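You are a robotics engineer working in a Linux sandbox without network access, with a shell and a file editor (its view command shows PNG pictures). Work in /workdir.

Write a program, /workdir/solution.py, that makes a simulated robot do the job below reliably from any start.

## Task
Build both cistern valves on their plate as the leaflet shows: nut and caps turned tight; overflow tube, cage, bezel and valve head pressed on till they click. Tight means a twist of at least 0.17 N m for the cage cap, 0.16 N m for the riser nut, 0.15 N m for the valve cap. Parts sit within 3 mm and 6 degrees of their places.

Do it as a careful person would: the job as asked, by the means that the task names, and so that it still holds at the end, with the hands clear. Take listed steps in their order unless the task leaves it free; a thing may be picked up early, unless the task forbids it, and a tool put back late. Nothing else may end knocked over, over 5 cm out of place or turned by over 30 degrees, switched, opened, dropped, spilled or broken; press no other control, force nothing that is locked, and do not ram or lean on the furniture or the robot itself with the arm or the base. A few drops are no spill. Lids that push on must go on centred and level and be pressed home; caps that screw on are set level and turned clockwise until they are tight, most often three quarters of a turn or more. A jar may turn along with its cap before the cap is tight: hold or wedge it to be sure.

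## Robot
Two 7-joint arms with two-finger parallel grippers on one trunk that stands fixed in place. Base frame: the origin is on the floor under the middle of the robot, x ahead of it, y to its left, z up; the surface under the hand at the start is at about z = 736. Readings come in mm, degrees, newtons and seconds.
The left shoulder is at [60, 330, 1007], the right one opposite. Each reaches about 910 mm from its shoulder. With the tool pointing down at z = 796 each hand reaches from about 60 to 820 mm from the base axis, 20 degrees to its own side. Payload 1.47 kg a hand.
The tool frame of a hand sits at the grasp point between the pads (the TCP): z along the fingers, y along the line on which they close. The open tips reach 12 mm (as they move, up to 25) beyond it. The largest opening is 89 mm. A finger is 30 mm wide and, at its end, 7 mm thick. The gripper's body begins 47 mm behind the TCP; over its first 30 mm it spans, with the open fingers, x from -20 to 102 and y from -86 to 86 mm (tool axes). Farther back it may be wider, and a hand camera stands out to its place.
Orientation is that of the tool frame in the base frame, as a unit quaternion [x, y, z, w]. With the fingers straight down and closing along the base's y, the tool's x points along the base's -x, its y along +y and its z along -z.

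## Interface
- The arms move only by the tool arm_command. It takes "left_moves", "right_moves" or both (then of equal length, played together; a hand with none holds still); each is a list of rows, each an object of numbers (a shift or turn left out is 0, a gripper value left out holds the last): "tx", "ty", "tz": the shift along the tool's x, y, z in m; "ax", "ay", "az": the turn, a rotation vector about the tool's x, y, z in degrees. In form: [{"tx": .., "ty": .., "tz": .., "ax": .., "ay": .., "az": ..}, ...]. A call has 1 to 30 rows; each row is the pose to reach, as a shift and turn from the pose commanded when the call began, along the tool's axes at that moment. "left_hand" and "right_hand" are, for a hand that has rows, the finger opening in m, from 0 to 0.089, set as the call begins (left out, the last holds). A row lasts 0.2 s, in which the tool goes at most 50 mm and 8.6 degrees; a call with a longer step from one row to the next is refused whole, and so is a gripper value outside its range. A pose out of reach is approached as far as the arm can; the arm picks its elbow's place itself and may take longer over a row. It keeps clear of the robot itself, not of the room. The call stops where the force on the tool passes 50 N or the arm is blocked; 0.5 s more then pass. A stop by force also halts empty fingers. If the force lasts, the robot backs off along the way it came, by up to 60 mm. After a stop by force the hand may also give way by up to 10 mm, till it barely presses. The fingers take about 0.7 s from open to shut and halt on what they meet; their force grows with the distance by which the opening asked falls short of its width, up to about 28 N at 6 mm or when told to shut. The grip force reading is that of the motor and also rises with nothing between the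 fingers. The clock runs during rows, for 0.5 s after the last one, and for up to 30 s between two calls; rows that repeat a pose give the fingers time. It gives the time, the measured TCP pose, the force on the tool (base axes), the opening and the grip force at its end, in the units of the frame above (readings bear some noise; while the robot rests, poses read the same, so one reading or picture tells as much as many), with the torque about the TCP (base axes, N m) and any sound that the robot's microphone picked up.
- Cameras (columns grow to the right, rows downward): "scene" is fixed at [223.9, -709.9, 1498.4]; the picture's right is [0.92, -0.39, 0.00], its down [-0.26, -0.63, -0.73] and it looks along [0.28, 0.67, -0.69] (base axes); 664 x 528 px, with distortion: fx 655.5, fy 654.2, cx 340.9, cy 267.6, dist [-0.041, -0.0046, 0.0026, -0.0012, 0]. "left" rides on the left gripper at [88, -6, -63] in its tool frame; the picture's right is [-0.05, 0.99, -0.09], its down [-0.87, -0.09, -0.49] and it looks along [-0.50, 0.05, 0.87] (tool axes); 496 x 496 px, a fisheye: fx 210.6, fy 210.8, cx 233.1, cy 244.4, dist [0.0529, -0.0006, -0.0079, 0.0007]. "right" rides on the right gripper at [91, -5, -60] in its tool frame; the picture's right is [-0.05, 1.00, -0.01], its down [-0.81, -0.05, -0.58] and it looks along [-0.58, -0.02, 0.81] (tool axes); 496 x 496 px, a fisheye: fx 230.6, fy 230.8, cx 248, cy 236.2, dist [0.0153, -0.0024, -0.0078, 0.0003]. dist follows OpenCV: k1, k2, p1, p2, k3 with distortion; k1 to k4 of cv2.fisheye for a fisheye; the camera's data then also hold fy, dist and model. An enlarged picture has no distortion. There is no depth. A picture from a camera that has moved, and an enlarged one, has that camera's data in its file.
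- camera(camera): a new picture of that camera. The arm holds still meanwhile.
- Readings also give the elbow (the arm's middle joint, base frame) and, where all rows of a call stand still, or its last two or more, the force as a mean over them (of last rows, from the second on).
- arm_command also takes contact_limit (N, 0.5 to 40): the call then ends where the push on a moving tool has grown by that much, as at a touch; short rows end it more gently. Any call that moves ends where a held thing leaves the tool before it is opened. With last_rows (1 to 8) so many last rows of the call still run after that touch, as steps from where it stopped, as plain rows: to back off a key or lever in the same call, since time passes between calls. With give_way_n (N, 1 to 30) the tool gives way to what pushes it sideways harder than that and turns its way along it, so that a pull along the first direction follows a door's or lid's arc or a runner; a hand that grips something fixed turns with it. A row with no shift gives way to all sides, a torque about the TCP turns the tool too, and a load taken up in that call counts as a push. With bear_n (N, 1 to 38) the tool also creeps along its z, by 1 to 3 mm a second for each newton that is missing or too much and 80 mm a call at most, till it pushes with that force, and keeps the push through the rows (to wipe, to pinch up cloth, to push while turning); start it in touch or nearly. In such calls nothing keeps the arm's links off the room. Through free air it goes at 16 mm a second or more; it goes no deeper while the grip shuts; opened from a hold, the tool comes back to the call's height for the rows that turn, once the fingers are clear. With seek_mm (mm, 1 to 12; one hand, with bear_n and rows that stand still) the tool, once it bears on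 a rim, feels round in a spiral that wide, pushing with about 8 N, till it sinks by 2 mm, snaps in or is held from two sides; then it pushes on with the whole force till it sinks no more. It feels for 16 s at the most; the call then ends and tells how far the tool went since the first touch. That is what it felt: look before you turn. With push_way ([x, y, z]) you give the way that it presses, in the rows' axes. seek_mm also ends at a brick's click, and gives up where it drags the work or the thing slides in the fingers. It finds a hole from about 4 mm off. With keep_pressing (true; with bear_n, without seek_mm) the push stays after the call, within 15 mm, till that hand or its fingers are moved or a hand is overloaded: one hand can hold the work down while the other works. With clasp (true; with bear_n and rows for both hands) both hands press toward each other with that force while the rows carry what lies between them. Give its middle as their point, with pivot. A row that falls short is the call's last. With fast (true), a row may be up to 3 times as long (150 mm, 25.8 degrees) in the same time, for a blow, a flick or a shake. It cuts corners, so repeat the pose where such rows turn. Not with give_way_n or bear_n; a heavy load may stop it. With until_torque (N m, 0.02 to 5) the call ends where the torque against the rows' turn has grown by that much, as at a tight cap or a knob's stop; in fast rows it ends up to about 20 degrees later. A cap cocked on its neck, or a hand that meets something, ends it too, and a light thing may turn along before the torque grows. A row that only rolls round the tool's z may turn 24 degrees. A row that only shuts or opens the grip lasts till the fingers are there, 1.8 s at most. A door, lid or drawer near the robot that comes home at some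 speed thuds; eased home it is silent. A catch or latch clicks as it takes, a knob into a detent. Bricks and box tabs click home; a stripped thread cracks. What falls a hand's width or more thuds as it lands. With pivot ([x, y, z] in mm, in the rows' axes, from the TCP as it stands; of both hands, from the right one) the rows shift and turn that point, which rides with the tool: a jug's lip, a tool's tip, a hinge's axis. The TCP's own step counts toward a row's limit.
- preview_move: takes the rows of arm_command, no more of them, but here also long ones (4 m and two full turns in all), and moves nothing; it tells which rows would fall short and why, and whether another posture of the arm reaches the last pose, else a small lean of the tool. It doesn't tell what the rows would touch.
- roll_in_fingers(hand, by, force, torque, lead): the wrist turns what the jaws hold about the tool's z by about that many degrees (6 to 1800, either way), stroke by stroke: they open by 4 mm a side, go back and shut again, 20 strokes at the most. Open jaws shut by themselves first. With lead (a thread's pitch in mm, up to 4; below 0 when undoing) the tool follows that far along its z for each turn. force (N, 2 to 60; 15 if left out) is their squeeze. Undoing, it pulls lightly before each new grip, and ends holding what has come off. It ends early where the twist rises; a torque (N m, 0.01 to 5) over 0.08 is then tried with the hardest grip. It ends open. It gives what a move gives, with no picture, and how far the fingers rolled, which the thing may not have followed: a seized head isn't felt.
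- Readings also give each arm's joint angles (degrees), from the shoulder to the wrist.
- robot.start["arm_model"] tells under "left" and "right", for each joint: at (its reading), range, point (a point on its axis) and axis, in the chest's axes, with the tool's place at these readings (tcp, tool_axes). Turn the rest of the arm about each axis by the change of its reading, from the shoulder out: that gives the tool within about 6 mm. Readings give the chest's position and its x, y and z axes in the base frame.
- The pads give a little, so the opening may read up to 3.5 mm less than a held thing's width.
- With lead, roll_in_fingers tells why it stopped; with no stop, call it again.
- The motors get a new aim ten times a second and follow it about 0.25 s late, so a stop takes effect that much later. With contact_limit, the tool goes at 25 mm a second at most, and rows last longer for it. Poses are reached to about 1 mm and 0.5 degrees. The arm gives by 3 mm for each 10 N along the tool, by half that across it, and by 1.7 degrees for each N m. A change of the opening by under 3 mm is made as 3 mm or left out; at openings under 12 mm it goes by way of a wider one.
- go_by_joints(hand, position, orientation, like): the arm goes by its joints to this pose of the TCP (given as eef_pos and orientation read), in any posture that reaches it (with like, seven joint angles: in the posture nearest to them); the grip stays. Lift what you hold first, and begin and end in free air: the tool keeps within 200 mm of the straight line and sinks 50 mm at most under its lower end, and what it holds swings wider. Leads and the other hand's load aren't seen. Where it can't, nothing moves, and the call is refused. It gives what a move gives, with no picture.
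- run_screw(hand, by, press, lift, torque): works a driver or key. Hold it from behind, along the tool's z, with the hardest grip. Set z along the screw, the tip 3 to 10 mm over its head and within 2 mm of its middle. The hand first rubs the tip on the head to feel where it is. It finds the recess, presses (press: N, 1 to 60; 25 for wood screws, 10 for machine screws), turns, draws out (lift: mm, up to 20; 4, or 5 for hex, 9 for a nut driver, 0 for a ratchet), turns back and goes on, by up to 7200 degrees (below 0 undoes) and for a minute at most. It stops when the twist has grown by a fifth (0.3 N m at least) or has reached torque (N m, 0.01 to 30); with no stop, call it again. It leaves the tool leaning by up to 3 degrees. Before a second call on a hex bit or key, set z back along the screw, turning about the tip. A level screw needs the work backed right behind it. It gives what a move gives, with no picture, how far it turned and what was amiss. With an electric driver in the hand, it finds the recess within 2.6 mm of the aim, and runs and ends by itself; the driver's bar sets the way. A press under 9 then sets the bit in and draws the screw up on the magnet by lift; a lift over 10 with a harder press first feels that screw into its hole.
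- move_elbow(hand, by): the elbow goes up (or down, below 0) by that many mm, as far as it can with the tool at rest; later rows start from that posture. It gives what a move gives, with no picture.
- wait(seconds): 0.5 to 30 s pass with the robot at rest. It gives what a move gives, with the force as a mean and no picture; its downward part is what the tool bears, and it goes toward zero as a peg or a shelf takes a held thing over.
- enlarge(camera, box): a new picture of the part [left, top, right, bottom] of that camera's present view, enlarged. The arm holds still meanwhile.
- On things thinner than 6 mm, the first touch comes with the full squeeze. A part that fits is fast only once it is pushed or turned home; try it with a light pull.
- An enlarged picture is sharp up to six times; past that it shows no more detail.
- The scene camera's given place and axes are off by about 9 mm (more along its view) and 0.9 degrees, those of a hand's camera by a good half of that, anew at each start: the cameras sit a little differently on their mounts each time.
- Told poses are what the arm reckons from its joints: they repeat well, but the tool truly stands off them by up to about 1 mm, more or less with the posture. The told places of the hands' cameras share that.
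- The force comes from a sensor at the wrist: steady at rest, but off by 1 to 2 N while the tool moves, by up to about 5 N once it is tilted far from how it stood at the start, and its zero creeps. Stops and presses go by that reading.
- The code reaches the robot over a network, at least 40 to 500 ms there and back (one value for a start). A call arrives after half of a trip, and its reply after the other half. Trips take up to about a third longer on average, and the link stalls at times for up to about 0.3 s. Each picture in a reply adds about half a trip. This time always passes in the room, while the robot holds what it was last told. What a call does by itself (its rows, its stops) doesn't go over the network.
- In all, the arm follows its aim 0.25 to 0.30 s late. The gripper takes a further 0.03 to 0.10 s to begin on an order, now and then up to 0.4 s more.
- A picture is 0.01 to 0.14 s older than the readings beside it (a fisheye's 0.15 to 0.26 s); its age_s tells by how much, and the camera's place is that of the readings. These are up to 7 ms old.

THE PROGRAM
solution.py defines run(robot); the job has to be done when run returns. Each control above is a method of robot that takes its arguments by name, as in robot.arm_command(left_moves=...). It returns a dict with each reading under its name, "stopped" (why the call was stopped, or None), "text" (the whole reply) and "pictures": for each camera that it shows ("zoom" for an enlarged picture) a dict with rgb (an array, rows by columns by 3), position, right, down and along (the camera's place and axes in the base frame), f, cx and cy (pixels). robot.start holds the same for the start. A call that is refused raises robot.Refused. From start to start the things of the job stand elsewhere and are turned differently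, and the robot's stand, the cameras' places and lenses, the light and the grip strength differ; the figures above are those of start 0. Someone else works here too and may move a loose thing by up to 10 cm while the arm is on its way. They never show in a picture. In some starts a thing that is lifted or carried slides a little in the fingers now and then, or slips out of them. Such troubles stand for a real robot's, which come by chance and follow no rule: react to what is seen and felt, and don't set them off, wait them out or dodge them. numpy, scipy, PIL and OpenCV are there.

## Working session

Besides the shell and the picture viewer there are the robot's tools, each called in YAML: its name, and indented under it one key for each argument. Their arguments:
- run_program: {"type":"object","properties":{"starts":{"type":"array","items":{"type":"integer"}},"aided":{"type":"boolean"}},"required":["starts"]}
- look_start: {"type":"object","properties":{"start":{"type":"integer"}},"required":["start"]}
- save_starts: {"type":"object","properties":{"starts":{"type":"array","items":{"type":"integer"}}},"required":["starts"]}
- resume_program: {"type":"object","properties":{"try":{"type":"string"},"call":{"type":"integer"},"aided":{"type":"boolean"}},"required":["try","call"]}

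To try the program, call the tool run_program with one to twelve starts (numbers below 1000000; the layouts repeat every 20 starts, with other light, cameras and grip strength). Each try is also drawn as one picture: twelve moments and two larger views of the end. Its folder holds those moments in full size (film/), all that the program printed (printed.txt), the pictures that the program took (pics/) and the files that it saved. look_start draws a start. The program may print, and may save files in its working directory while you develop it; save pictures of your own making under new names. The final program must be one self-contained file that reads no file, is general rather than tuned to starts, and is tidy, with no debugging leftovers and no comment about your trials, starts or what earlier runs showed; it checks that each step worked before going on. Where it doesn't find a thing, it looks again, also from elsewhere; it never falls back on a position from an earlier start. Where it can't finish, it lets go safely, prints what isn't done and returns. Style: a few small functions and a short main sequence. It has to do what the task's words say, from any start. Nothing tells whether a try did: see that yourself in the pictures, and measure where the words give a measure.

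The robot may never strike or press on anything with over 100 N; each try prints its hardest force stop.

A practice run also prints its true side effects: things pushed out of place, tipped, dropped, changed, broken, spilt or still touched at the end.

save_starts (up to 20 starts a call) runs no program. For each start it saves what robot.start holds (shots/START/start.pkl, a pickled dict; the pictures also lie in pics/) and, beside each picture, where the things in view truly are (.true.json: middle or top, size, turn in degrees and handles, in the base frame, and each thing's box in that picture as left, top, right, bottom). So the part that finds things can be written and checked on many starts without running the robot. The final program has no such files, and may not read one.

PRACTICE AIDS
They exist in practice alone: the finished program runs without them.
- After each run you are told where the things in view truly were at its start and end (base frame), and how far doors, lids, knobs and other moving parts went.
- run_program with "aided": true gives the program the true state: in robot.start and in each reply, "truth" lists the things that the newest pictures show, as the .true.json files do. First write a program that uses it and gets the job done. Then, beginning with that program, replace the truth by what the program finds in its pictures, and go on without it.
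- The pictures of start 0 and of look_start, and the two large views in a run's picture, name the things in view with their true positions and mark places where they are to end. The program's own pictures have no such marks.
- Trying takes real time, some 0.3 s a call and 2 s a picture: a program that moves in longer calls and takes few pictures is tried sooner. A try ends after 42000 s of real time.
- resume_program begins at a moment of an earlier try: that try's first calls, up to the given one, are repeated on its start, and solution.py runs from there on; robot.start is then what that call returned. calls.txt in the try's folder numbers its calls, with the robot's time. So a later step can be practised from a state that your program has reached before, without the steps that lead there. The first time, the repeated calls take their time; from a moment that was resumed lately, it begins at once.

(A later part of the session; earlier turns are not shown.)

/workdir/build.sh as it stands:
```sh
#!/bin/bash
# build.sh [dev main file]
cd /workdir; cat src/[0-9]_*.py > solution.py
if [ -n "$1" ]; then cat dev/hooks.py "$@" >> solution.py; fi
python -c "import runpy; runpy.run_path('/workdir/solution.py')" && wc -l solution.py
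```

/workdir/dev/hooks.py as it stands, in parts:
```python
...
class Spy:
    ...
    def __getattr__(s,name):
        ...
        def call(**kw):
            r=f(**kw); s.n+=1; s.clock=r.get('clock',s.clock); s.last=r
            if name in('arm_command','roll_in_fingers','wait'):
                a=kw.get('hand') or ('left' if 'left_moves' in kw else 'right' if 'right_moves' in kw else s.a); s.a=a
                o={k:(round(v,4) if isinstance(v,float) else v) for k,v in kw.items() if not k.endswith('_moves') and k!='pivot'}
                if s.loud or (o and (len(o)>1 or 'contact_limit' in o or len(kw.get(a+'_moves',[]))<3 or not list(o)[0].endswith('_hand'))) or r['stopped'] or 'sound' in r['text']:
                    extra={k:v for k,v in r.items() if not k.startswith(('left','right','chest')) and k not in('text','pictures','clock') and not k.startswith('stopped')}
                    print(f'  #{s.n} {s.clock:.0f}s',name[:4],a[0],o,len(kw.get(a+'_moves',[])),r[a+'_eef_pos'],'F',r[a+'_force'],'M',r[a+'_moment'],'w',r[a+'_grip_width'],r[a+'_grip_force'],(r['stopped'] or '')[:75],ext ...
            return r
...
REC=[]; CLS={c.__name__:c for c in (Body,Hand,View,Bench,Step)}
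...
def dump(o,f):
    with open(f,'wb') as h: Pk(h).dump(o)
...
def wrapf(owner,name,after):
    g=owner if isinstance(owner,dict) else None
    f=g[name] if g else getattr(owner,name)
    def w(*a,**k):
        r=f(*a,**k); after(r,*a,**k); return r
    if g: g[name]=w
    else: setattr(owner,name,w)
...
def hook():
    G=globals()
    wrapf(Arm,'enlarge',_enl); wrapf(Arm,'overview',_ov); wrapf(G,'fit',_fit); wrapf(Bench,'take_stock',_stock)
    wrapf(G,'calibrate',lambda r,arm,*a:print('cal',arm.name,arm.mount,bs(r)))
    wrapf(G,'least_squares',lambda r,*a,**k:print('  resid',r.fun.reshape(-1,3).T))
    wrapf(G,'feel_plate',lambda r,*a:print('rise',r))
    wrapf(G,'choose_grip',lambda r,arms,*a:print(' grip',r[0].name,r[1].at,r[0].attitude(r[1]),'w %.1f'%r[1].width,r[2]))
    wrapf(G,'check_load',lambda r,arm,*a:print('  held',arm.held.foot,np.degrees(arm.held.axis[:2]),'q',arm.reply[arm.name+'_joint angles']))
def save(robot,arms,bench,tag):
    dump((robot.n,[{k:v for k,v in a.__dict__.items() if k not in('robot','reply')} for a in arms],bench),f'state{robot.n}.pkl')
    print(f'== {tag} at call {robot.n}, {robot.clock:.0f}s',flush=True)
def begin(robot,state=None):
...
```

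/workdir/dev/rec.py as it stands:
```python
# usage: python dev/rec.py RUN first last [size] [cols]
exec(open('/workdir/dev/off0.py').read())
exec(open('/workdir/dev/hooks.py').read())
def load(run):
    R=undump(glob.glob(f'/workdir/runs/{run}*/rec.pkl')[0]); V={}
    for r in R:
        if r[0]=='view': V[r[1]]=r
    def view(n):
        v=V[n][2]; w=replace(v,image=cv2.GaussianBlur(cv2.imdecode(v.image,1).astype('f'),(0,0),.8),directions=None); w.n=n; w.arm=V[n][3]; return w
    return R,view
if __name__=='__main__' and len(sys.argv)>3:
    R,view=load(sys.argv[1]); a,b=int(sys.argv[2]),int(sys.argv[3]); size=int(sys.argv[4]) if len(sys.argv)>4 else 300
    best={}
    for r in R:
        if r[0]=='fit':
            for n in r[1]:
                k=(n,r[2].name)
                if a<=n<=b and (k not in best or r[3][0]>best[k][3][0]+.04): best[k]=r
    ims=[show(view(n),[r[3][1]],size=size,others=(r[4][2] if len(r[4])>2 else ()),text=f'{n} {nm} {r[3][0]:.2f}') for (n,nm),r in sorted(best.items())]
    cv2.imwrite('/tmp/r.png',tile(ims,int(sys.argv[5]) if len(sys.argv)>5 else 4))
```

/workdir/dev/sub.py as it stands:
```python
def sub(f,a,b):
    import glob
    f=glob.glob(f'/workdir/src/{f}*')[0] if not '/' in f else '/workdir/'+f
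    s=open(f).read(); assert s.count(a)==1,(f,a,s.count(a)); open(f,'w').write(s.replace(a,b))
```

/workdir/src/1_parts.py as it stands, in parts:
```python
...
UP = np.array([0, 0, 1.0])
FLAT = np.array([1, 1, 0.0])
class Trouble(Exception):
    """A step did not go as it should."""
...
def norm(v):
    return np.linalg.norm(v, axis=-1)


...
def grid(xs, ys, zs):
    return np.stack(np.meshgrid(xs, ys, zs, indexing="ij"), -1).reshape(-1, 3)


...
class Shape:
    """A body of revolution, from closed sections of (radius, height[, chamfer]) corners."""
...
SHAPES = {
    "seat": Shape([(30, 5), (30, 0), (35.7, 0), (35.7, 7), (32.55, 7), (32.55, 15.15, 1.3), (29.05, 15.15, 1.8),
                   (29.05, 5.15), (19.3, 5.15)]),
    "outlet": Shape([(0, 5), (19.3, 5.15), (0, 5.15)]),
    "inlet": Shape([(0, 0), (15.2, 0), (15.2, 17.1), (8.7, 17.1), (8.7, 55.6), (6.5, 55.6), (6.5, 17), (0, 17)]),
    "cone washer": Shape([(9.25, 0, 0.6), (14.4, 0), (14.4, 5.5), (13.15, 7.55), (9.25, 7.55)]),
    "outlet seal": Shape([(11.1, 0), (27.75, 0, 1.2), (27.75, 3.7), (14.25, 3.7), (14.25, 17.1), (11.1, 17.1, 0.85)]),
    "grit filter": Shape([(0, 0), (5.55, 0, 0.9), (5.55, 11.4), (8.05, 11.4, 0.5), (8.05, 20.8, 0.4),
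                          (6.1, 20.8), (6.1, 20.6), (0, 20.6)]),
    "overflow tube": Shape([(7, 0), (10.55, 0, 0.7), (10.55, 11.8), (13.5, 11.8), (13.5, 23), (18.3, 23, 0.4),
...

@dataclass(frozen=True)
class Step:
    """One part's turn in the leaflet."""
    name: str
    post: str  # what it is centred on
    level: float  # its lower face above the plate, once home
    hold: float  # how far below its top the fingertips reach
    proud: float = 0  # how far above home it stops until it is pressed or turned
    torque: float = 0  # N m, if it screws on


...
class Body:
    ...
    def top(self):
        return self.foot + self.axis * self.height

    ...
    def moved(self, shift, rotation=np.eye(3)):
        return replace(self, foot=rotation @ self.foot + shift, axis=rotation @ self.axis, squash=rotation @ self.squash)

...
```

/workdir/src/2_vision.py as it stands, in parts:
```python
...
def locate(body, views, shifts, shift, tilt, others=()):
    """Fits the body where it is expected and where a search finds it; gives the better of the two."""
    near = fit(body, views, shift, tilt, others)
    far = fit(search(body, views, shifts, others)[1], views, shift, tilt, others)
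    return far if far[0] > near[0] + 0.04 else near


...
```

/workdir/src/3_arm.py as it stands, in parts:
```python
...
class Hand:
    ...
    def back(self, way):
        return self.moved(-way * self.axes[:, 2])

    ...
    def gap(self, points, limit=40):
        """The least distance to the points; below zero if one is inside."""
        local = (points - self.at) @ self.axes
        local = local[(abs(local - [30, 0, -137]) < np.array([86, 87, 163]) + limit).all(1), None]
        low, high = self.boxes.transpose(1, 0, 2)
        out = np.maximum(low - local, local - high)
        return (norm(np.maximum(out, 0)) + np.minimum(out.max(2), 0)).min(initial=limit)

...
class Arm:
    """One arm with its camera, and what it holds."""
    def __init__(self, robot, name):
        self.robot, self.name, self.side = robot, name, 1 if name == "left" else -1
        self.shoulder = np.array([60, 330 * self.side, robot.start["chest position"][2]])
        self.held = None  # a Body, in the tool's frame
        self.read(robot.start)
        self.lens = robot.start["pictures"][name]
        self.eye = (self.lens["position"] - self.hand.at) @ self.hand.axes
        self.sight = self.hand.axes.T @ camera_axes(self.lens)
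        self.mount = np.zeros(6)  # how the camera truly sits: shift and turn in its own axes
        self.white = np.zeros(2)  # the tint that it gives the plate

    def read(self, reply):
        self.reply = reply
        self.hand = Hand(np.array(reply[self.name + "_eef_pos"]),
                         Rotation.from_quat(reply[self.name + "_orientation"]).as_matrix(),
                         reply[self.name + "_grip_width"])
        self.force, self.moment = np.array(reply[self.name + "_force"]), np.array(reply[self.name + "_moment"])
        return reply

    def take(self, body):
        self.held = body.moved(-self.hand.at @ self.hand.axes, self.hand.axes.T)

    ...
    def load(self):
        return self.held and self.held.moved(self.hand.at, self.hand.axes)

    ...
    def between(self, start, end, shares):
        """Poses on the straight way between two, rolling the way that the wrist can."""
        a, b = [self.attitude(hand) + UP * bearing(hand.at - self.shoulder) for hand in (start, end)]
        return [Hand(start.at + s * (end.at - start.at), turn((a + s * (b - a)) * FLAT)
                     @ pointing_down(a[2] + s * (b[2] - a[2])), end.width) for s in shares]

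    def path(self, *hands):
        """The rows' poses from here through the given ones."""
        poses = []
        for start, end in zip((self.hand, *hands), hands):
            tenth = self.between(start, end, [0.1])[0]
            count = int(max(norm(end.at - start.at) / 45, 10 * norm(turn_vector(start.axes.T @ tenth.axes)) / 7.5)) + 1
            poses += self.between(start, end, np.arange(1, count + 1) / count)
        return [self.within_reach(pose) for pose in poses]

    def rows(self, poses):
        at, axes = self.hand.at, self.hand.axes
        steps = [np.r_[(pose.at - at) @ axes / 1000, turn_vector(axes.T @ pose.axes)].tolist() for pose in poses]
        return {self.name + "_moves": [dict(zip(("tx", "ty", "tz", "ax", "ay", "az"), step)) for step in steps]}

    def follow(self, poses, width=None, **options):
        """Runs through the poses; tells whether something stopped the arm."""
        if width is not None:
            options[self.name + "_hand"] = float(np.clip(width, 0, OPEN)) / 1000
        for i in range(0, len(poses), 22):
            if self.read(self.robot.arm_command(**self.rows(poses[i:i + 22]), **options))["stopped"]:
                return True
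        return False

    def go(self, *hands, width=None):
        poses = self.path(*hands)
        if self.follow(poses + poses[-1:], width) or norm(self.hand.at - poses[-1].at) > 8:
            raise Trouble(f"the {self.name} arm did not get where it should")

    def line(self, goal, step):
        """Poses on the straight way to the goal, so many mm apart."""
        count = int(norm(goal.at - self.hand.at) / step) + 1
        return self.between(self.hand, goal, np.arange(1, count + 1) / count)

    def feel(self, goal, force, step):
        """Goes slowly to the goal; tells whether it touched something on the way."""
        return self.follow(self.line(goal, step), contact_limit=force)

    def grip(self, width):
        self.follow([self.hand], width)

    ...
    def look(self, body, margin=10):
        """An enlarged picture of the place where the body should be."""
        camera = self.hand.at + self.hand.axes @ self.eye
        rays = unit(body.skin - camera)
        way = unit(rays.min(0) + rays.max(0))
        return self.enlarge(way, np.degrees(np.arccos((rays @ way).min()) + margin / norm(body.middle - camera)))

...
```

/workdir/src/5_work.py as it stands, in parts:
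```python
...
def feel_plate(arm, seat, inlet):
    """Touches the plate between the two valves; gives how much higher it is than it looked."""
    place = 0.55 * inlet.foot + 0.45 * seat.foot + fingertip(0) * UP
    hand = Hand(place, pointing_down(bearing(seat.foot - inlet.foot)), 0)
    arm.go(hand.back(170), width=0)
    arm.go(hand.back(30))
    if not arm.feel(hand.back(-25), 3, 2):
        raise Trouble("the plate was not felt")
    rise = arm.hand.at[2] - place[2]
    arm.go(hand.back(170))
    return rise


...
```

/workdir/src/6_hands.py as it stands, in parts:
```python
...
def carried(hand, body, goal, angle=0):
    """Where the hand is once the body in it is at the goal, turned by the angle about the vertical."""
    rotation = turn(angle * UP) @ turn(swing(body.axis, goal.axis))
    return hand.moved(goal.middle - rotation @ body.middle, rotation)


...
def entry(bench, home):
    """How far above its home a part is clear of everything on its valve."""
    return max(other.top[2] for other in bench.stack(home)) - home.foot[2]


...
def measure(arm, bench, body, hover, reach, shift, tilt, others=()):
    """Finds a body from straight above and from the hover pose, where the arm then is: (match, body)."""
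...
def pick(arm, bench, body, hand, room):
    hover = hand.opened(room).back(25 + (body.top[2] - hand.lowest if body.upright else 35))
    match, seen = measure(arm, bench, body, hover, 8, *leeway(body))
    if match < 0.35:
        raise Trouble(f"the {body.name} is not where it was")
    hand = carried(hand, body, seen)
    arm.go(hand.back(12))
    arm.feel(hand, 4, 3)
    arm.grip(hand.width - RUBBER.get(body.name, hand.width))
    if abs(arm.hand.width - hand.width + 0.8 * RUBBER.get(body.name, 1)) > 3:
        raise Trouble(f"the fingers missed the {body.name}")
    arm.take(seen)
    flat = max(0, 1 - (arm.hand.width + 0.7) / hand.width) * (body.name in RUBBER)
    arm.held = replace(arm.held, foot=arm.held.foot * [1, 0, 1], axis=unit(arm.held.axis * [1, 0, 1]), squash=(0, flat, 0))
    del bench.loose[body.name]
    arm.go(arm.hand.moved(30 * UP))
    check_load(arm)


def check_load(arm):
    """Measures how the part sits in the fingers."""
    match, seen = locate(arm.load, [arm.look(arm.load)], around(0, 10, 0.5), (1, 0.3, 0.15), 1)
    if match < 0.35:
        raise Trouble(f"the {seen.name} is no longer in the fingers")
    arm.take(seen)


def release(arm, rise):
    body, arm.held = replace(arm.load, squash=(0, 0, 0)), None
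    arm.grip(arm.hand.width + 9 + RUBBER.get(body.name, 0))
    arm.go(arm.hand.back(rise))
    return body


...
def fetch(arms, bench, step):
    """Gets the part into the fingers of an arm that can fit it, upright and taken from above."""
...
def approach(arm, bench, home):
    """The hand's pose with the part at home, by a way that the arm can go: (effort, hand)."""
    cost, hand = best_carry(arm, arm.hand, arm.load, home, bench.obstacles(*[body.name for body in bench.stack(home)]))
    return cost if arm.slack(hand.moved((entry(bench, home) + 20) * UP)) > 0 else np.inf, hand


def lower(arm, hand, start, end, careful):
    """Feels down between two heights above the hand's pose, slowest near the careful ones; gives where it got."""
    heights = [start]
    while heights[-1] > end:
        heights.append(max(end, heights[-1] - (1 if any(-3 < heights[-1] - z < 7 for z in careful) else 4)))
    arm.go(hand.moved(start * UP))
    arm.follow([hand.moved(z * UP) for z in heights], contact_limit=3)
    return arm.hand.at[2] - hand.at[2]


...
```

```bash
cd /workdir && python - <<'EOF'
exec(open('dev/sub.py').read())
sub('3_','''        self.read(robot.start)
''','''        self.read(robot.start)
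        self.aim = self.hand  # the commanded pose, which the measured one wavers around
''')
sub('3_','zip((self.hand, *hands), hands)','zip((self.aim, *hands), hands)')
sub('3_','at, axes = self.hand.at, self.hand.axes','at, axes = self.aim.at, self.aim.axes')
sub('3_','''            if self.read(self.robot.arm_command(**self.rows(poses[i:i + 22]), **options))["stopped"]:
                return True
''','''            stopped = self.read(self.robot.arm_command(**self.rows(poses[i:i + 22]), **options))["stopped"]
            self.aim = self.hand if stopped or "bear_n" in options else poses[i:i + 22][-1]
            if stopped:
                return True
''')
sub('3_','''        if self.follow(poses + poses[-1:], width) or norm(self.hand.at - poses[-1].at) > 8:
''','''        stopped = self.follow(poses + 2 * poses[-1:], width)
        miss = norm(self.hand.at - poses[-1].at)
        self.aim = self.between(self.aim, self.hand, [0.3 if miss < 2 else 1])[0]
        if stopped or miss > 8:
''')
sub('3_','''        count = int(norm(goal.at - self.hand.at) / step) + 1
        return self.between(self.hand, goal,''','''        count = int(norm(goal.at - self.aim.at) / step) + 1
        return self.between(self.aim, goal,''')
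sub('3_','self.follow([self.hand], width)','''self.follow([self.aim], width)

    def press(self, force, floor=0):
        """Pushes straight down until it takes that force, clicks or the TCP is at the floor; then eases off.

        Tells whether it clicked. The arm bends sideways under the push, which each step makes up for.
        """
        start, rest, clicked = self.aim, self.force, False
        for _ in range(30):
            push = self.force - rest
            if clicked or push[2] > force or self.hand.at[2] < floor + 0.5:
                break
            sideways = (0.2 * push + 0.4 * (start.at - self.hand.at)) * FLAT
            self.follow([self.aim.moved(sideways - min(2, self.hand.at[2] - floor) * UP)])
            clicked = "click" in self.reply["text"]
        self.follow(self.line(start.moved((self.hand.at - start.at) * UP), 5))
        return clicked

    def seek(self):
        """Bears lightly and feels round until the hand sinks."""
        self.follow([self.aim] * 3, bear_n=6, seek_mm=4)''')
sub('3_','''    def take(self, body):''','''    def holds(self, body):''')
sub('5_','''    rise = arm.hand.at[2] - place[2]
''','''    print('touch',arm.hand.at[2])
    arm.press(3)
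    rise = arm.hand.at[2] - place[2]
''')
sub('1_','''Shape([(30, 5), (30, 0), (35.7, 0), (35.7, 7), (32.55, 7), (32.55, 15.15, 1.3), (29.05, 15.15, 1.8),
                   (29.05, 5.15), (19.3, 5.15)])''','''Shape([(30, 6), (30, 0), (35.7, 0), (35.7, 8), (32.55, 8), (32.55, 16.15, 1.3), (28.5, 16.15, 1.8),
                   (28.5, 6.15), (19.3, 6.15)])''')
sub('1_','[(0, 5), (19.3, 5.15), (0, 5.15)]','[(0, 6), (19.3, 6.15), (0, 6.15)]')
sub('1_','(15.2, 17.1), (8.7, 17.1), (8.7, 55.6), (6.5, 55.6), (6.5, 17), (0, 17)','(15.2, 18.1), (8.7, 18.1), (8.7, 56.6), (6.5, 56.6), (6.5, 18), (0, 18)')
s=open('src/1_parts.py').read()
a=s.index('    proud: float'); b=s.index('@dataclass(frozen=True)\nclass Body')
s=s[:a]+'''    push: float = 4  # N that it may take to go home
    clicks: bool = False
    torque: float = 0  # N m, if it screws on


LEAFLET = [
    Step("cone washer", "inlet", 19, 6),
    Step("outlet seal", "outlet", 7.3, 12.5, 22),
    Step("grit filter", "inlet", 45.6, 7.5),
    Step("overflow tube", "outlet seal", 12.6, 30, 42, clicks=True),
    Step("riser pipe", "inlet", 26.6, 30),
    Step("half flush float", "overflow tube", 39.1, 9),
    Step("riser nut", "riser pipe", 10.1, 7, torque=0.16),
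    Step("float spacer", "overflow tube", 64.1, 13),
    Step("float stop", "riser pipe", 32.8, 6),
    Step("full flush float", "overflow tube", 81.2, 13),
    Step("fill float", "riser pipe", 46.1, 25),
    Step("valve cage", "seat", 8, 45, 42, clicks=True),
    Step("valve head", "riser pipe", 103.4, 16, 42, clicks=True),
    Step("cage cap", "valve cage", 114.3, 21, torque=0.17),
    Step("diaphragm", "valve head", 120.6, 5.5),
    Step("button bezel", "cage cap", 128.8, 16, 42, clicks=True),
    Step("valve cap", "valve head", 121.3, 14, torque=0.15),
    Step("ring button", "button bezel", 141.3, 6),
    Step("centre button", "ring button", 141.3, 6),
]


'''+s[b:]
open('src/1_parts.py','w').write(s)
s=open('src/6_hands.py').read().replace('arm.take(','arm.holds(')
s=s.replace('arm.go(arm.hand.moved(30 * UP))','arm.go(arm.aim.moved(30 * UP))').replace('arm.go(arm.hand.back(rise))','arm.go(arm.aim.back(rise))')
open('src/6_hands.py','w').write(s[:s.index('def lower')].rstrip()+'\n')
EOF
cat > src/7_fit.py <<'EOF'


# ---------------------------------------------------------------- fitting

def lower(arm, hand, end, *careful):
    """Feels down to a height above the hand's pose, slowest near the careful heights; tells if it touched."""
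    heights = [arm.aim.at[2] - hand.at[2]]
    while heights[-1] > end:
        heights.append(max(end, heights[-1] - (1 if any(-3 < heights[-1] - z < 8 for z in careful) else 3)))
    return arm.follow([hand.moved(z * UP) for z in heights], contact_limit=3)


def put_on(arm, bench, step):
    """Centres the held part over its post and pushes it down as far as the hand can go; tells if it clicked."""
    home, post = bench.home(step), bench.fitted[step.post]
    rise = entry(bench, home)
    hover = approach(arm, bench, home)[1].moved((rise + 20) * UP)
    match, seen = measure(arm, bench, post, hover, 4, (2, 2, 0.7), 0.4 * (post.height > 80), bench.stack(post))
    if match < 0.3:
        raise Trouble(f"the {post.name} is not in its place")
    check_load(arm)
    hand = carried(arm.hand, arm.load, home)
    stack = np.vstack([body.skin for body in bench.stack(home)])
    low = next(z for z in np.arange(-4, 60, 0.5) if hand.moved(z * UP).gap(stack) > 0.5)
    hand = hand.moved(seen.top - post.top + OFF)
    arm.go(hand.moved((rise + 2) * UP))
    if step.name == "cone washer":
        arm.grip(2 * home.radius - 1)
        lower(arm, hand, rise - 4, rise)
        return False
    touched = lower(arm, hand, low, rise, post.top[2] - home.foot[2], 0)
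    if touched and arm.load.foot[2] > seen.top[2] - 3:
        arm.seek()
        print(arm.reply['text'].splitlines()[-2:])
    return touched and arm.press(step.push, hand.at[2] + low)


def inspect(arm, bench, step):
    """Where on its valve the part now sits."""
    home = bench.home(step)
    rise = entry(bench, home) + 2
    view = arm.look(home.moved(rise / 2 * UP), 6 + rise / 3)
    match, seen = locate(home, [view], grid([0], [0], np.arange(-3, rise, 0.5)), (1, 0.3, 3), 2, bench.stack(home))
    print(' after %.2f'%match,seen.foot-home.foot,'level %.1f'%((seen.foot[2]-bench.level)/bench.scale-10))
    return match, seen
EOF
cat > dev/m_a.py <<'EOF'
STATE=None; OFF=0*UP; N=7
def run(robot):
    try:
        robot,arms,bench=begin(robot,STATE)
        for step in LEAFLET[:N]:
            if step.name in bench.fitted: continue
            save(robot,arms,bench,step.name)
            arm=fetch(arms,bench,step)
            print(' put_on',put_on(arm,bench,step),arm.load.foot-bench.home(step).foot)
            b=release(arm,30+step.hold)
            inspect(arm,bench,step)
            bench.fitted[step.name]=bench.home(step)
        save(robot,arms,bench,'end')
    except Trouble:
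        print(robot.last['text']); traceback.print_exc(file=sys.stdout)
    finally: dump(REC,'rec.pkl'); print(' '*4000)
EOF
python - <<'EOF'
exec(open('/workdir/dev/sub.py').read())
sub('dev/hooks.py',"    wrapf(G,'calibrate'","""    _p=Arm.press
    def press(arm,*a):
        z=[]; f=arm.follow
        def fo(*a,**k):
            r=f(*a,**k); z.append('%.1f:%.0f(%.0f)%s'%(arm.hand.at[2],arm.force[2],norm(arm.force[:2]),'!' if 'click' in arm.reply['text'] else '')); return r
        arm.follow=fo; p=arm.hand.at
        try: return _p(arm,*a)
        finally: del arm.follow; print('  press #%d'%arm.robot.n,np.array(a),' '.join(z),'drift',(arm.hand.at-p)[:2])
    Arm.press=press
    wrapf(G,'calibrate'""")
EOF
./build.sh dev/m_a.py
```

```text
1159 solution.py
```

run_program:
  starts: [1,2,19]

```text
start 1: the program ran to its end; ended at 388 s after 258 calls; force stops 0; side effects: none; picture: runs/017_start1/film.png
truly, at the start (base frame, mm): outlet seal middle [369.0, -340.0, 740.0], turned -61.0 degrees; half flush float middle [668.0, -175.0, 744.0], turned 117.0 degrees; float spacer middle [528.0, -521.0, 740.0], turned 84.0 degrees; full flush float middle [597.0, -430.0, 740.0], turned -10.0 degrees; ring button middle [438.0, 221.0, 743.0], turned 143.0 degrees; centre button middle [321.0, -424.0, 744.0], turned 123.0 degrees; cone washer middle [548.0, 130.0, 735.0], turned 42.0 degrees; grit filter middle [707.0, 114.0, 742.0], turned -158.0 degrees; riser pipe middle [472.0, -191.0, 776.0], turned 167.0 degrees; float stop middle [663.0, -92.0, 738.0], turned 174.0 degrees; fill float middle [424.0, 132.0, 751.0], turned -77.0 degrees; diaphragm middle [607.0, -87.0, 739.0], turned 87.0 degrees; overflow tube middle [332.0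, 98.0, 748.0], turned 176.0 degrees; valve cage middle [777.0, 219.0, 764.0], turned -137.0 degrees; cage cap middle [385.0, 331.0, 743.0], turned 14.0 degrees; button bezel middle [399.0, -74.0, 745.0], turned 24.0 degrees
truly, at the end (base frame, mm): outlet seal middle [512.0, 19.0, 757.0], turned -33.0 degrees; half flush float middle [614.0, -130.0, 744.0], turned 117.0 degrees; float spacer middle [528.0, -521.0, 740.0], turned 84.0 degrees; full flush float middle [597.0, -430.0, 740.0], turned -10.0 degrees; ring button middle [438.0, 221.0, 743.0], turned 143.0 degrees; centre button middle [321.0, -424.0, 744.0], turned 123.0 degrees; cone washer middle [504.0, -106.0, 764.0], turned -7.0 degrees; grit filter middle [505.0, -106.0, 801.0], turned 96.0 degrees; riser pipe middle [504.0, -105.0, 813.0], turned 167.0 degrees; float stop middle [663.0, -92.0, 738.0], turned 174.0 degrees; fill float middle [424.0, 132.0, 751.0], turned -77.0 degrees; diaphragm middle [607.0, -87.0, 739.0], turned 87.0 degrees; overflow tube middle [512.0, 19.0, 806.0], turned -11.0 degrees; valve cage middle [777.0, 219.0, 764.0], turned -137.0 degrees; cage cap middle [385.0, 331.0, 743.0], turned 14.0 degrees; button bezel middle [399.0, -74.0, 745.0], turned 24.0 degrees

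start 2: the program ran to its end; ended at 153 s after 115 calls; force stops 0; side effects: the hand isn't clear of outlet tube; picture: runs/017_start2/film.png
truly, at the start (base frame, mm): outlet seal middle [776.0, -154.0, 749.0], turned 63.0 degrees; half flush float middle [437.0, 480.0, 753.0], turned -18.0 degrees; float spacer middle [637.0, -34.0, 749.0], turned 69.0 degrees; full flush float middle [521.0, 504.0, 749.0], turned 180.0 degrees; ring button middle [574.0, 16.0, 752.0], turned -93.0 degrees; centre button middle [263.0, 596.0, 754.0], turned -42.0 degrees; cone washer middle [363.0, 148.0, 744.0], turned 123.0 degrees; grit filter middle [532.0, -264.0, 751.0], turned -140.0 degrees; riser pipe middle [543.0, -207.0, 788.0], turned -82.0 degrees; float stop middle [592.0, 277.0, 747.0], turned 110.0 degrees; fill float middle [410.0, -114.0, 761.0], turned -115.0 degrees; diaphragm middle [340.0, 222.0, 748.0], turned 13.0 degrees; overflow tube middle [396.0, 75.0, 757.0], turned 176.0 degrees; valve cage middle [466.0, 343.0, 782.0], turned -99.0 degrees; cage cap middle [646.0, 91.0, 753.0], turned 46.0 degrees; button bezel middle [526.0, -123.0, 755.0], turned -17.0 degrees
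truly, at the end (base frame, mm): outlet seal middle [776.0, -154.0, 749.0], turned 63.0 degrees; half flush float middle [437.0, 480.0, 753.0], turned -18.0 degrees; float spacer middle [637.0, -34.0, 749.0], turned 69.0 degrees; full flush float middle [521.0, 504.0, 749.0], turned 180.0 degrees; ring button middle [574.0, 16.0, 752.0], turned -93.0 degrees; centre button middle [263.0, 596.0, 754.0], turned -42.0 degrees; cone washer middle [363.0, 148.0, 744.0], turned 123.0 degrees; grit filter middle [532.0, -264.0, 751.0], turned -140.0 degrees; riser pipe middle [543.0, -207.0, 788.0], turned -82.0 degrees; float stop middle [592.0, 277.0, 747.0], turned 110.0 degrees; fill float middle [410.0, -114.0, 761.0], turned -115.0 degrees; diaphragm middle [340.0, 222.0, 748.0], turned 13.0 degrees; overflow tube middle [396.0, 75.0, 757.0], turned 176.0 degrees; valve cage middle [466.0, 343.0, 782.0], turned -99.0 degrees; cage cap middle [646.0, 91.0, 753.0], turned 46.0 degrees; button bezel middle [526.0, -123.0, 755.0], turned -17.0 degrees

start 19: the program ran to its end; ended at 335 s after 188 calls; force stops 0; side effects: none; picture: runs/017_start19/film.png
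truly, at the start (base frame, mm): outlet seal middle [519.0, -384.0, 756.0], turned 39.0 degrees; half flush float middle [410.0, 368.0, 760.0], turned -173.0 degrees; float spacer middle [587.0, -293.0, 756.0], turned 140.0 degrees; full flush float middle [311.0, 397.0, 756.0], turned -23.0 degrees; ring button middle [417.0, -150.0, 759.0], turned 87.0 degrees; centre button middle [327.0, -159.0, 760.0], turned 0.0 degrees; cone washer middle [403.0, 69.0, 752.0], turned 158.0 degrees; grit filter middle [566.0, 48.0, 758.0], turned 110.0 degrees; riser pipe middle [557.0, 113.0, 791.0], turned -151.0 degrees; float stop middle [327.0, 143.0, 754.0], turned 4.0 degrees; fill float middle [356.0, -38.0, 767.0], turned 137.0 degrees; diaphragm middle [393.0, 470.0, 755.0], turned 66.0 degrees; overflow tube middle [474.0, 229.0, 768.0], turned 103.0 degrees; valve cage middle [291.0, 533.0, 780.0], turned -157.0 degrees; cage cap middle [610.0, 358.0, 759.0], turned 164.0 degrees; button bezel middle [645.0, -175.0, 762.0], turned -41.0 degrees
truly, at the end (base frame, mm): outlet seal middle [480.0, 134.0, 773.0], turned 80.0 degrees; half flush float middle [410.0, 368.0, 760.0], turned -173.0 degrees; float spacer middle [587.0, -293.0, 756.0], turned 140.0 degrees; full flush float middle [311.0, 397.0, 756.0], turned -23.0 degrees; ring button middle [417.0, -150.0, 759.0], turned 87.0 degrees; centre button middle [327.0, -159.0, 760.0], turned 0.0 degrees; cone washer middle [490.0, 13.0, 779.0], turned 120.0 degrees; grit filter middle [490.0, 13.0, 812.0], turned 5.0 degrees; riser pipe middle [557.0, 113.0, 791.0], turned -151.0 degrees; float stop middle [327.0, 143.0, 754.0], turned 4.0 degrees; fill float middle [356.0, -38.0, 767.0], turned 137.0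 degrees; diaphragm middle [393.0, 470.0, 755.0], turned 66.0 degrees; overflow tube middle [474.0, 229.0, 768.0], turned 103.0 degrees; valve cage middle [291.0, 533.0, 780.0], turned -157.0 degrees; cage cap middle [610.0, 358.0, 759.0], turned 164.0 degrees; button bezel middle [645.0, -175.0, 762.0], turned -41.0 degrees
```

```bash
cd /workdir && cat > dev/log.sh <<'EOF'
#!/bin/bash
# log.sh RUN PATTERN [n] [exclude] : print the log from the first line that matches
f=$(ls -d /workdir/runs/$1 | head -1)/printed.txt
sed -n "/$2/,\$p" $f | grep -v '^ *$' | grep -v '^right[_ ]\|^chest\|^left[_ ]\|^clock\|\^\^\|~~~\|^Traceback\|^    [a-z]' | grep -v "${4:-XXXX}" | sed 's/ (\(left\|right\) hand): the force on the tool changed by as much a.*//; s/stopped in row/stop/; s/contact_limit/cl/; s/ s[01]\.[0-9]*$//; s/  */ /g; s/ q \[.*//; s/\[ /[/g; s/File "solution.py", //' | head -${3:-60} | cut -c1-260
EOF
dev/log.sh 017_start1 '^touch' 90 'fit\|_hand\|resid\|^ \[\|limit.: 4' | cut -c1-200; echo; dev/log.sh 017_start2 '== cone' 30; echo; dev/log.sh 017_start19 '== cone' 60  'fit\|_hand\|limit.: 4'; grep -h '^touch\|^rise\|^stock' runs/017*/printed.txt | cut -c1-40
```

```text
touch 765.9
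 press #32 [3] 765.9:3(1) 765.9:7(3) 766.0:0(0) drift [-1. -0.1]
rise -8.25863984000921
cal right [-0.38 2.75 7.04 0.22 -0.14 -0.51] outlet [511.8 19.45 741.74] ax[0. 0.]
stock 19 level 731.8 scale 0.995 centre button [321. -424. 744.]; outlet seal [369. -340. 739.]; half flush float [668. -174. 744.]; float spacer [528. -521. 740.]; overflow tube [332. 97. 749.]; rise
== cone washer at call 105, 117s
 grip right [546.75 129.09 758.53] [-0. 0. 26.68] w 28.7 14
 held [0.55 0.09 27.23] [-0.66 -0.08]
 held [0.4 0.18 27.19] [-0.47 -0.05]
 #122 174s arm_ r {'cl': 3} 8 [503.2, -105.1, 821.5] F [0.2, -0.1, 0.0] M [0.01, 0.02, 0.0] w 27.1 0.0 
 put_on False [-0.19 0.2 33.65]
 after 0.75 [-0.02 -0.03 -0.59] level 18.4
== outlet seal at call 125, 176s
 grip right [375.54 -338.47 760.32] [-0. -0. 11.54] w 28.4 14
 held [-7.36 -0.09 30.07] [-0.01 -0.02]
 held [-7.46 0.1 30.04] [-0.14 -0.03]
 #141 200s arm_ r {'cl': 3} 16 [517.7, 24.7, 784.2] F [0.4, 0.5, -0.8] M [0.0, -0.07, -0.01] w 20.8 1.5 stop 10
 #142 206s arm_ r {'bear_n': 6, 'seek_mm': 4} 3 [518.1, 24.9, 780.8] F [-0.7, -0.6, 0.8] M [0.03, -0.06, 0.01] w 21.1 2.3 stop 3 (right hand): it sank and bears again, or is held from two {'the right 
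['chest axes: [[1.0, 0.0, 0.0], [0.0, 1.0, 0.0], [0.0, 0.0, 1.0]]', 'stop 3 (right hand): it sank and bears again, or is held from two sides; the commanded pose is now the measured one']
 #151 215s arm_ r {} 4 [520.1, 26.2, 785.9] F [-0.8, 0.3, -2.4] M [0.03, 0.01, 0.0] w 20.4 0.6 stop 3 (right hand): the held thing left the tool; the commanded 
 press #151 [22. 775.77] 780.8:4(2) 780.6:7(4) 780.6:10(4) 780.5:14(6) 780.5:16(6) 780.4:19(7) 780.1:21(6) 780.0:24(6) 785.9:-2(1) drift [2. 1.3]
 put_on False [2.84 2.13 6.78]
 after 0.77 [-0.25 0.14 -0.25] level 7.1
== grit filter at call 154, 218s
 grip left [706.27 113.85 769.38] [0. -0. 48.49] w 16.0 14
 held [-0.22 0.23 38.97] [0.11 0.13]
 held [-0.27 0.2 38.5 ] [0.56 0.42]
 #171 250s arm_ l {'cl': 3} 16 [505.0, -106.9, 832.7] F [-0.1, -0.3, 0.4] M [-0.03, -0.07, -0.01] w 16.1 27.7 stop 9
 #172 259s arm_ l {'bear_n': 6, 'seek_mm': 4} 3 [505.8, -107.3, 828.1] F [-0.1, 0.2, 1.2] M [0.05, -0.03, 0.0] w 16.1 27.5 stop 3 (left hand): it sank and bears again, or is held from two {'the left t
['chest axes: [[1.0, 0.0, 0.0], [0.0, 1.0, 0.0], [0.0, 0.0, 1.0]]', 'stop 3 (left hand): it sank and bears again, or is held from two sides; the commanded pose is now the measured one']
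 press #175 [4. 822.31] 828.1:4(2) 828.1:7(3) 828.1:0(0) drift [0. 0.]
 put_on False [1.61 -1.88 2.47]
 after 0.50 [0.12 0.08 -1.49] level 44.1
== overflow tube at call 178, 264s
 grip left [324.47 127.63 762.75] [-37.35 -8.84 -38.37] w 26.9 14
 held [58.87 0.16 59.96] [-47.19 0.05]
 #190 288s arm_ l {'cl': 3} 17 [485.6, 464.0, 812.1] F [-0.4, -0.1, 0.0] M [-0.08, 0.03, 0.13] w 26.4 28.2 stop 14
 grip left [477.71 450.12 830.17] [0. 0. 3.96] w 26.9 14
 held [0.11 -1.05 98.5 ] [0.13 0.85]
 held [0.25 -0.7 98.47] [-0.15 0.75]
 #208 316s arm_ l {'cl': 3} 19 [513.3, 18.9, 854.0] F [-0.3, 0.1, 0.7] M [-0.04, -0.06, -0.01] w 26.8 28.2 stop 18
 press #224 [42. 848.84] 853.8:3(1) 853.4:6(1) 852.6:8(2) 852.5:11(3) 852.5:14(2) 852.4:17(3) 852.3:19(3) 851.5:21(5) 851.5:25(6) 851.4:27(4) 851.4:29(5) 851.4:32(6) 851.3:35(6) 851.2:35(3) 846.8:31(2
 put_on False [2.44 -0.85 -6.35]
 after 0.80 [-0.22 0.48 -1.97] level 10.6
== riser pipe at call 227, 334s
 grip right [471.84 -189.99 815.32] [-0. -0. 1.22] w 24.5 14
 held [-0.64 0.03 85.11] [0.27 -0.25]
 held [-0.66 0.43 85.09] [0.36 -0.31]
 #244 365s arm_ r {'cl': 3} 22 [504.0, -104.8, 861.7] F [0.0, -0.2, -0.5] M [0.03, -0.01, 0.0] w 24.4 28.1 
 #245 367s arm_ r {'cl': 3} 11 [503.5, -104.6, 853.2] F [-0.1, -0.1, 0.2] M [0.02, -0.02, -0.01] w 24.4 28.0 stop 10
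 press #248 [4. 849.37] 853.1:4(2) 853.1:7(2) 853.1:0(0) drift [0.1 -0.1]
 put_on False [-0.07 0.27 -0.21]
 after 0.83 [0.1 0.42 -0.17] level 26.4
== half flush float at call 251, 373s
 grip right [667.82 -174.48 771.04] [0. -0. 125.65] w 42.1 14
 line 1151, in run
 line 1013, in fetch
 line 961, in pick
<run_path>.Trouble: the fingers missed the half flush float

== cone washer at call 105, 112s
 grip left [366.57 138.2 768.52] [0. -0. -7.97] w 30.9 14
 fit [108, 110] 0.27 cone washer [366.67 138.37 741.66] ax[-0. 0.]
 fit [108, 110] 0.51 cone washer [361.31 136.18 742.03] ax[-0. -0.]
 fit [108] 0.62 cone washer [361.13 135.99 742.03] ax[-0. -0.]
 fit [110] 0.37 cone washer [361.31 136.21 742.05] ax[-0. -0.]
 #112 150s arm_ l {'cl': 4} 5 [361.5, 136.7, 771.5] F [0.3, -0.1, 0.9] M [0.01, 0.04, 0.0] w 44.7 0.2 stop 5
 #113 151s arm_ l {'left_hand': 0.0266} 1 [362.5, 137.1, 773.1] F [0.8, 1.8, 3.6] M [0.09, 0.01, 0.0] w 27.3 0.4 
 fit [115] 0.20 cone washer [360.78 136.14 770.56] ax[-0.08 -0.01]
 fit [115] 0.22 cone washer [360.58 136. 760.57] ax[-0.14 0.04]
5.36 times; it has an f, cx and cy of its own
 line 1151, in run
 line 1013, in fetch
 line 967, in pick
 line 1101, in w
 line 974, in check_load
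<run_path>.Trouble: the cone washer is no longer in the fingers

== cone washer at call 104, 145s
 grip left [394.4 69.1 776.08] [0. 0. 37.96] w 27.5 14
 held [7.35 0.02 26.61] [-0.07 0.08]
 held [7.11 0.12 26.55] [0.01 0.11]
 #122 209s arm_ l {'cl': 3} 8 [484.1, 16.8, 835.9] F [0.4, -0.2, 0.4] M [0.03, 0.06, -0.03] w 26.8 0.0 
 put_on False [0.84 -1.14 32.35]
 after 0.56 [-0.12 -0.3 -2.02] level 16.9
== outlet seal at call 125, 212s
 grip right [518.11 -382.98 777.79] [0. -0. -3.4] w 27.2 14
 held [0.19 -0.06 29.65] [0.1 -0.14]
 held [0.27 -0.11 29.69] [0.2 -0.19]
 #142 245s arm_ r {'cl': 3} 15 [479.3, 134.1, 801.7] F [-0.2, 0.4, 0.2] M [0.0, -0.11, 0.0] w 21.6 9.4 stop 8
 #143 252s arm_ r {'bear_n': 6, 'seek_mm': 4} 3 [479.8, 135.4, 793.3] F [1.2, 1.7, 0.3] M [0.03, -0.09, 0.0] w 18.0 2.4 stop 3 (right hand): the held thing left the tool; the commanded {'the right tool went since the first touch': [0.4, 1.1, -6.6]}
['chest axes: [[1.0, 0.0, 0.0], [0.0, 1.0, 0.0], [0.0, 0.0, 1.0]]', 'stop 3 (right hand): the held thing left the tool; the commanded pose is now the measured one']
 press #158 [22. 791.89] 793.3:3(0) 793.2:5(0) 793.2:6(1) 793.2:7(1) 793.2:10(1) 793.2:11(0) 793.1:12(1) 793.2:13(0) 793.1:15(1) 793.2:18(2) 793.1:18(1) 793.1:18(1) 793.1:21(1) 793.1:24(2) 793.4:2(0) drift [-0.7 -0.6]
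 put_on False [-0.32 0.81 -2.11]
 after 0.74 [-0.23 0.43 -1.11] level 6.1
== grit filter at call 161, 273s
 grip right [571.52 45.67 786.76] [0. 0. 113.71] w 15.4 14
 held [7.11 -0.13 38.11] [-0.16 0.08]
 held [7.28 -0. 36.63] [-0.67 -0.42]
 #177 313s arm_ r {'cl': 3} 17 [485.3, 9.1, 847.1] F [0.5, 0.0, 0.5] M [0.09, -0.03, -0.02] w 15.6 27.6 stop 8
 #178 321s arm_ r {'bear_n': 6, 'seek_mm': 4} 3 [485.0, 9.2, 839.8] F [0.6, 0.0, 1.0] M [0.04, -0.03, -0.02] w 15.6 28.2 stop 3 (right hand): it sank and bears again, or is held from two {'the right tool went since the first touch': [-0.9, -0.5, -5.9]}
['chest axes: [[1.0, 0.0, 0.0], [0.0, 1.0, 0.0], [0.0, 0.0, 1.0]]', 'stop 3 (right hand): it sank and bears again, or is held from two sides; the commanded pose is now the measured one']
 press #181 [4. 835.61] 839.8:4(2) 839.8:8(4) 839.8:0(0) drift [0. 0.]
 put_on False [0.53 0.15 0.72]
 after 0.69 [0.48 0.07 -0.46] level 45.1
== overflow tube at call 184, 327s
 grip right [236.67 227.53 783.83] [2.44 30.74 21.28] w 25.8 14
2.52 times; it has an f, cx and cy of its own
 line 1151, in run
 line 1013, in fetch
 line 955, in pick
<run_path>.Trouble: the overflow tube is not where it was
touch 765.9
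rise -8.25863984000921
stock 19 level 731.8 scale 0.995 centre 
touch 783.1
rise 8.841360164412436
stock 19 level 749.3 scale 0.955 diaphra
touch 776.9
rise 2.6413601889365736
stock 19 level 741.9 scale 1.074 valve c
```

```bash
cd /workdir && grep -i -n "click\|sound\|heard" runs/017*/printed.txt runs/01[4-6]*/printed.txt | cut -c1-400; grep "press #224" runs/017_start1/printed.txt; grep "#208" runs/017_start1/printed.txt; dev/log.sh 017_start1 '== cone' 200 'held\|#\|grip\|put_on\|chest' | grep -v 'fit \[[0-9]*, ' | cut -c1-100; python dev/rec.py 017_start1 156 252 256 5
```

```text
  press #224 [ 42.   848.84] 853.8:3(1) 853.4:6(1) 852.6:8(2) 852.5:11(3) 852.5:14(2) 852.4:17(3) 852.3:19(3) 851.5:21(5) 851.5:25(6) 851.4:27(4) 851.4:29(5) 851.4:32(6) 851.3:35(6) 851.2:35(3) 846.8:31(2) 846.4:0(2) drift [0.2 0.2]
  #208 316s arm_ l {'contact_limit': 3} 19 [513.3, 18.9, 854.0] F [-0.3, 0.1, 0.7] M [-0.04, -0.06, -0.01] w 26.8 28.2 stopped in row 18 (left hand): the force on the tool changed by as much as  
== cone washer at call 105, 117s
 fit [107] 0.82 cone washer [546.76 131.11 731.12] ax[0. 0.]
 fit [109] 0.84 cone washer [546.77 131.13 731.07] ax[0. 0.]
 fit [114] 0.73 cone washer [547.02 131.62 760.67] ax[-0.41 -0.24]
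 fit [114] 0.75 cone washer [546.67 131.05 759.84] ax[-0.11 0.1 ]
 fit [116] 0.85 inlet [503.51 -105.26 741.66] ax[0. 0.]
 fit [118] 0.85 inlet [503.47 -105.23 741.67] ax[0. 0.]
 fit [119] 0.76 cone washer [503.52 -105.77 818.11] ax[0.23 -0.01]
 fit [119] 0.74 cone washer [503.78 -105.68 818.53] ax[-0.08 -0.15]
 fit [125] 0.75 cone washer [503.48 -105.4 760.07] ax[0.98 0.35]
 fit [125] 0.75 cone washer [503.47 -105.41 760.05] ax[0.98 0.35]
 after 0.75 [-0.02 -0.03 -0.59] level 18.4
== outlet seal at call 125, 176s
 fit [127] 0.89 outlet seal [368.51 -339.73 731.24] ax[-0. 0.]
 fit [129] 0.78 outlet seal [368.41 -339.21 731.16] ax[-0. -0.]
 fit [134] 0.74 outlet seal [368.43 -339.58 760.32] ax[0.01 -0.21]
 fit [134] 0.65 outlet seal [368.14 -339.71 759.91] ax[0.5 -0.23]
 fit [136] 0.82 outlet [512.09 19.4 741.93] ax[-0. -0.]
 fit [138] 0.70 outlet [511.95 19.52 741.98] ax[-0. -0.]
 fit [139] 0.75 outlet seal [511.86 19.42 778.16] ax[-0.13 -0.06]
 fit [139] 0.75 outlet seal [511.86 19.42 778.16] ax[-0.13 -0.06]
 fit [154] 0.77 outlet seal [511.55 19.58 748.76] ax[1.22 -0.78]
 fit [154] 0.77 outlet seal [511.55 19.58 748.76] ax[1.22 -0.78]
 after 0.77 [-0.25 0.14 -0.25] level 7.1
== grit filter at call 154, 218s
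 fit [157] 0.41 grit filter [708.23 114.69 730.76] ax[0. 0.]
 fit [159] 0.59 grit filter [708.35 114.47 730.73] ax[0. 0.]
 fit [164] 0.59 grit filter [709.05 113.97 761.01] ax[-0.76 0.04]
 fit [164] 0.64 grit filter [708.84 113.82 760.53] ax[0.13 0.05]
 fit [166] 0.82 inlet [504.11 -106.35 740.5 ] ax[0. -0.]
 fit [168] 0.79 inlet [504.29 -106.35 740.42] ax[0. -0.]
 fit [169] 0.51 grit filter [502.92 -104.84 818.17] ax[-0.09 -0.09]
 fit [169] 0.57 grit filter [502.99 -104.95 818.6 ] ax[-0.19 -0.56]
 fit [178] 0.43 grit filter [503.63 -105.43 787.02] ax[0.19 0.48]
 fit [178] 0.50 grit filter [503.62 -105.29 785.64] ax[-0. -0.4]
 after 0.50 [0.12 0.08 -1.49] level 44.1
== overflow tube at call 178, 264s
 fit [187] 0.63 overflow tube [344.99 47.28 779.89] ax[-0.24 0.97 -0.06]
 fit [187] 0.66 overflow tube [344.96 47.14 779.26] ax[-0.24 0.97 -0.06]
 fit [194] 0.54 overflow tube [477.82 449.75 730.67] ax[0. 0.]
 fit [196] 0.77 overflow tube [477.69 450.2 730.6 ] ax[0. 0.]
 fit [201] 0.65 overflow tube [477.95 450.63 760.5 ] ax[0.42 -0.76]
 fit [201] 0.54 overflow tube [477.92 450.52 760.02] ax[0.24 -0.66]
 fit [203] 0.82 outlet seal [512.61 18.02 749.11] ax[0. -0.]
 fit [205] 0.59 outlet seal [513.08 18.52 749.09] ax[0. -0.]
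 fit [206] 0.64 overflow tube [511.54 18.51 786.14] ax[-0.25 0.49]
 fit [206] 0.67 overflow tube [511.67 18.46 786.6 ] ax[-0.16 0.37]
 fit [227] 0.60 overflow tube [512.22 19.6 753.16] ax[-0.06 0.02]
 fit [227] 0.80 overflow tube [511.58 19.93 752.31] ax[0.71 -0.38]
 after 0.80 [-0.22 0.48 -1.97] level 10.6
== riser pipe at call 227, 334s
 fit [230] 0.88 riser pipe [471.84 -190.16 731.83] ax[0. 0.]
 fit [232] 0.79 riser pipe [471.75 -189.97 731.86] ax[0. 0.]
 fit [237] 0.80 riser pipe [471.25 -190.69 761.09] ax[-0.06 0.29]
 fit [237] 0.80 riser pipe [471.25 -190.69 761.09] ax[-0.06 0.29]
 fit [239] 0.85 inlet [503.58 -105.31 741.79] ax[0. 0.]
 fit [241] 0.81 inlet [503.56 -105.31 741.8 ] ax[0. 0.]
 fit [242] 0.78 riser pipe [503.68 -104.8 828.01] ax[-0.01 -0.21]
 fit [242] 0.78 riser pipe [503.68 -104.8 828.01] ax[-0.01 -0.21]
 fit [251] 0.83 riser pipe [503.61 -104.96 768.06] ax[-0.03 0.16]
 fit [251] 0.83 riser pipe [503.6 -104.96 768.03] ax[-0.04 0.16]
 after 0.83 [0.1 0.42 -0.17] level 26.4
== half flush float at call 251, 373s
 fit [253] 0.89 half flush float [667.86 -174.29 731.59] ax[-0. 0.]
 fit [255] 0.01 half flush float [667.86 -174.29 731.59] ax[-0. 0.]
 line 1151, in run
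 line 1013, in fetch
 line 961, in pick
<run_path>.Trouble: the fingers missed the half flush float
```

View /tmp/r.png

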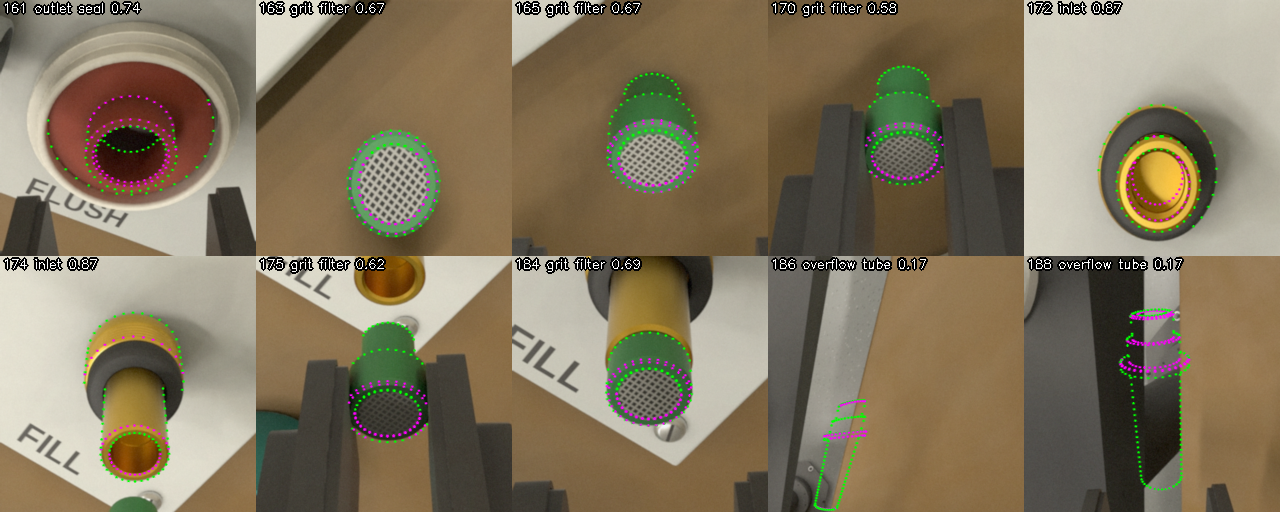

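```bash
cd /workdir && python - <<'EOF'
exec(open('dev/sub.py').read())
sub('dev/rec.py',"{run}*/rec.pkl","{run}/rec.pkl")
sub('dev/hooks.py',"""                if s.loud or""","""                extra={k:v for k,v in r.items() if not k.startswith(('left','right','chest','stopped')) and k not in('text','pictures','clock')}
                if extra or s.loud or""")
sub('1_','''(8.05, 20.8, 0.4),
                          (6.1, 20.8), (6.1, 20.6), (0, 20.6)])''','''(8.05, 20.8), (6.5, 20.8),
                          (0, 20.8)])''')
EOF
cat > dev/m_x.py <<'EOF'
def run(robot):
    try:
        print(robot.start['text'].splitlines()[-3:])
        robot,arms,bench=begin(robot,'/workdir/runs/017_start1/state178.pkl'); robot.n=208
        arm=arms[0]; arm.aim=arm.hand
        arm.press(20)
        arm.grip(40); arm.go(arm.aim.back(45)); arm.grip(18)
        arm.feel(arm.aim.back(-25),3,1); arm.press(45)
        arm.go(arm.aim.back(10)); arm.grip(40); arm.go(arm.aim.back(-35)); arm.grip(0)
        robot.loud=True
        for i in range(6): arm.follow([arm.aim.back(1.5)])
    finally: dump(REC,'rec.pkl')
EOF
./build.sh dev/m_x.py
```

```text
1156 solution.py
```

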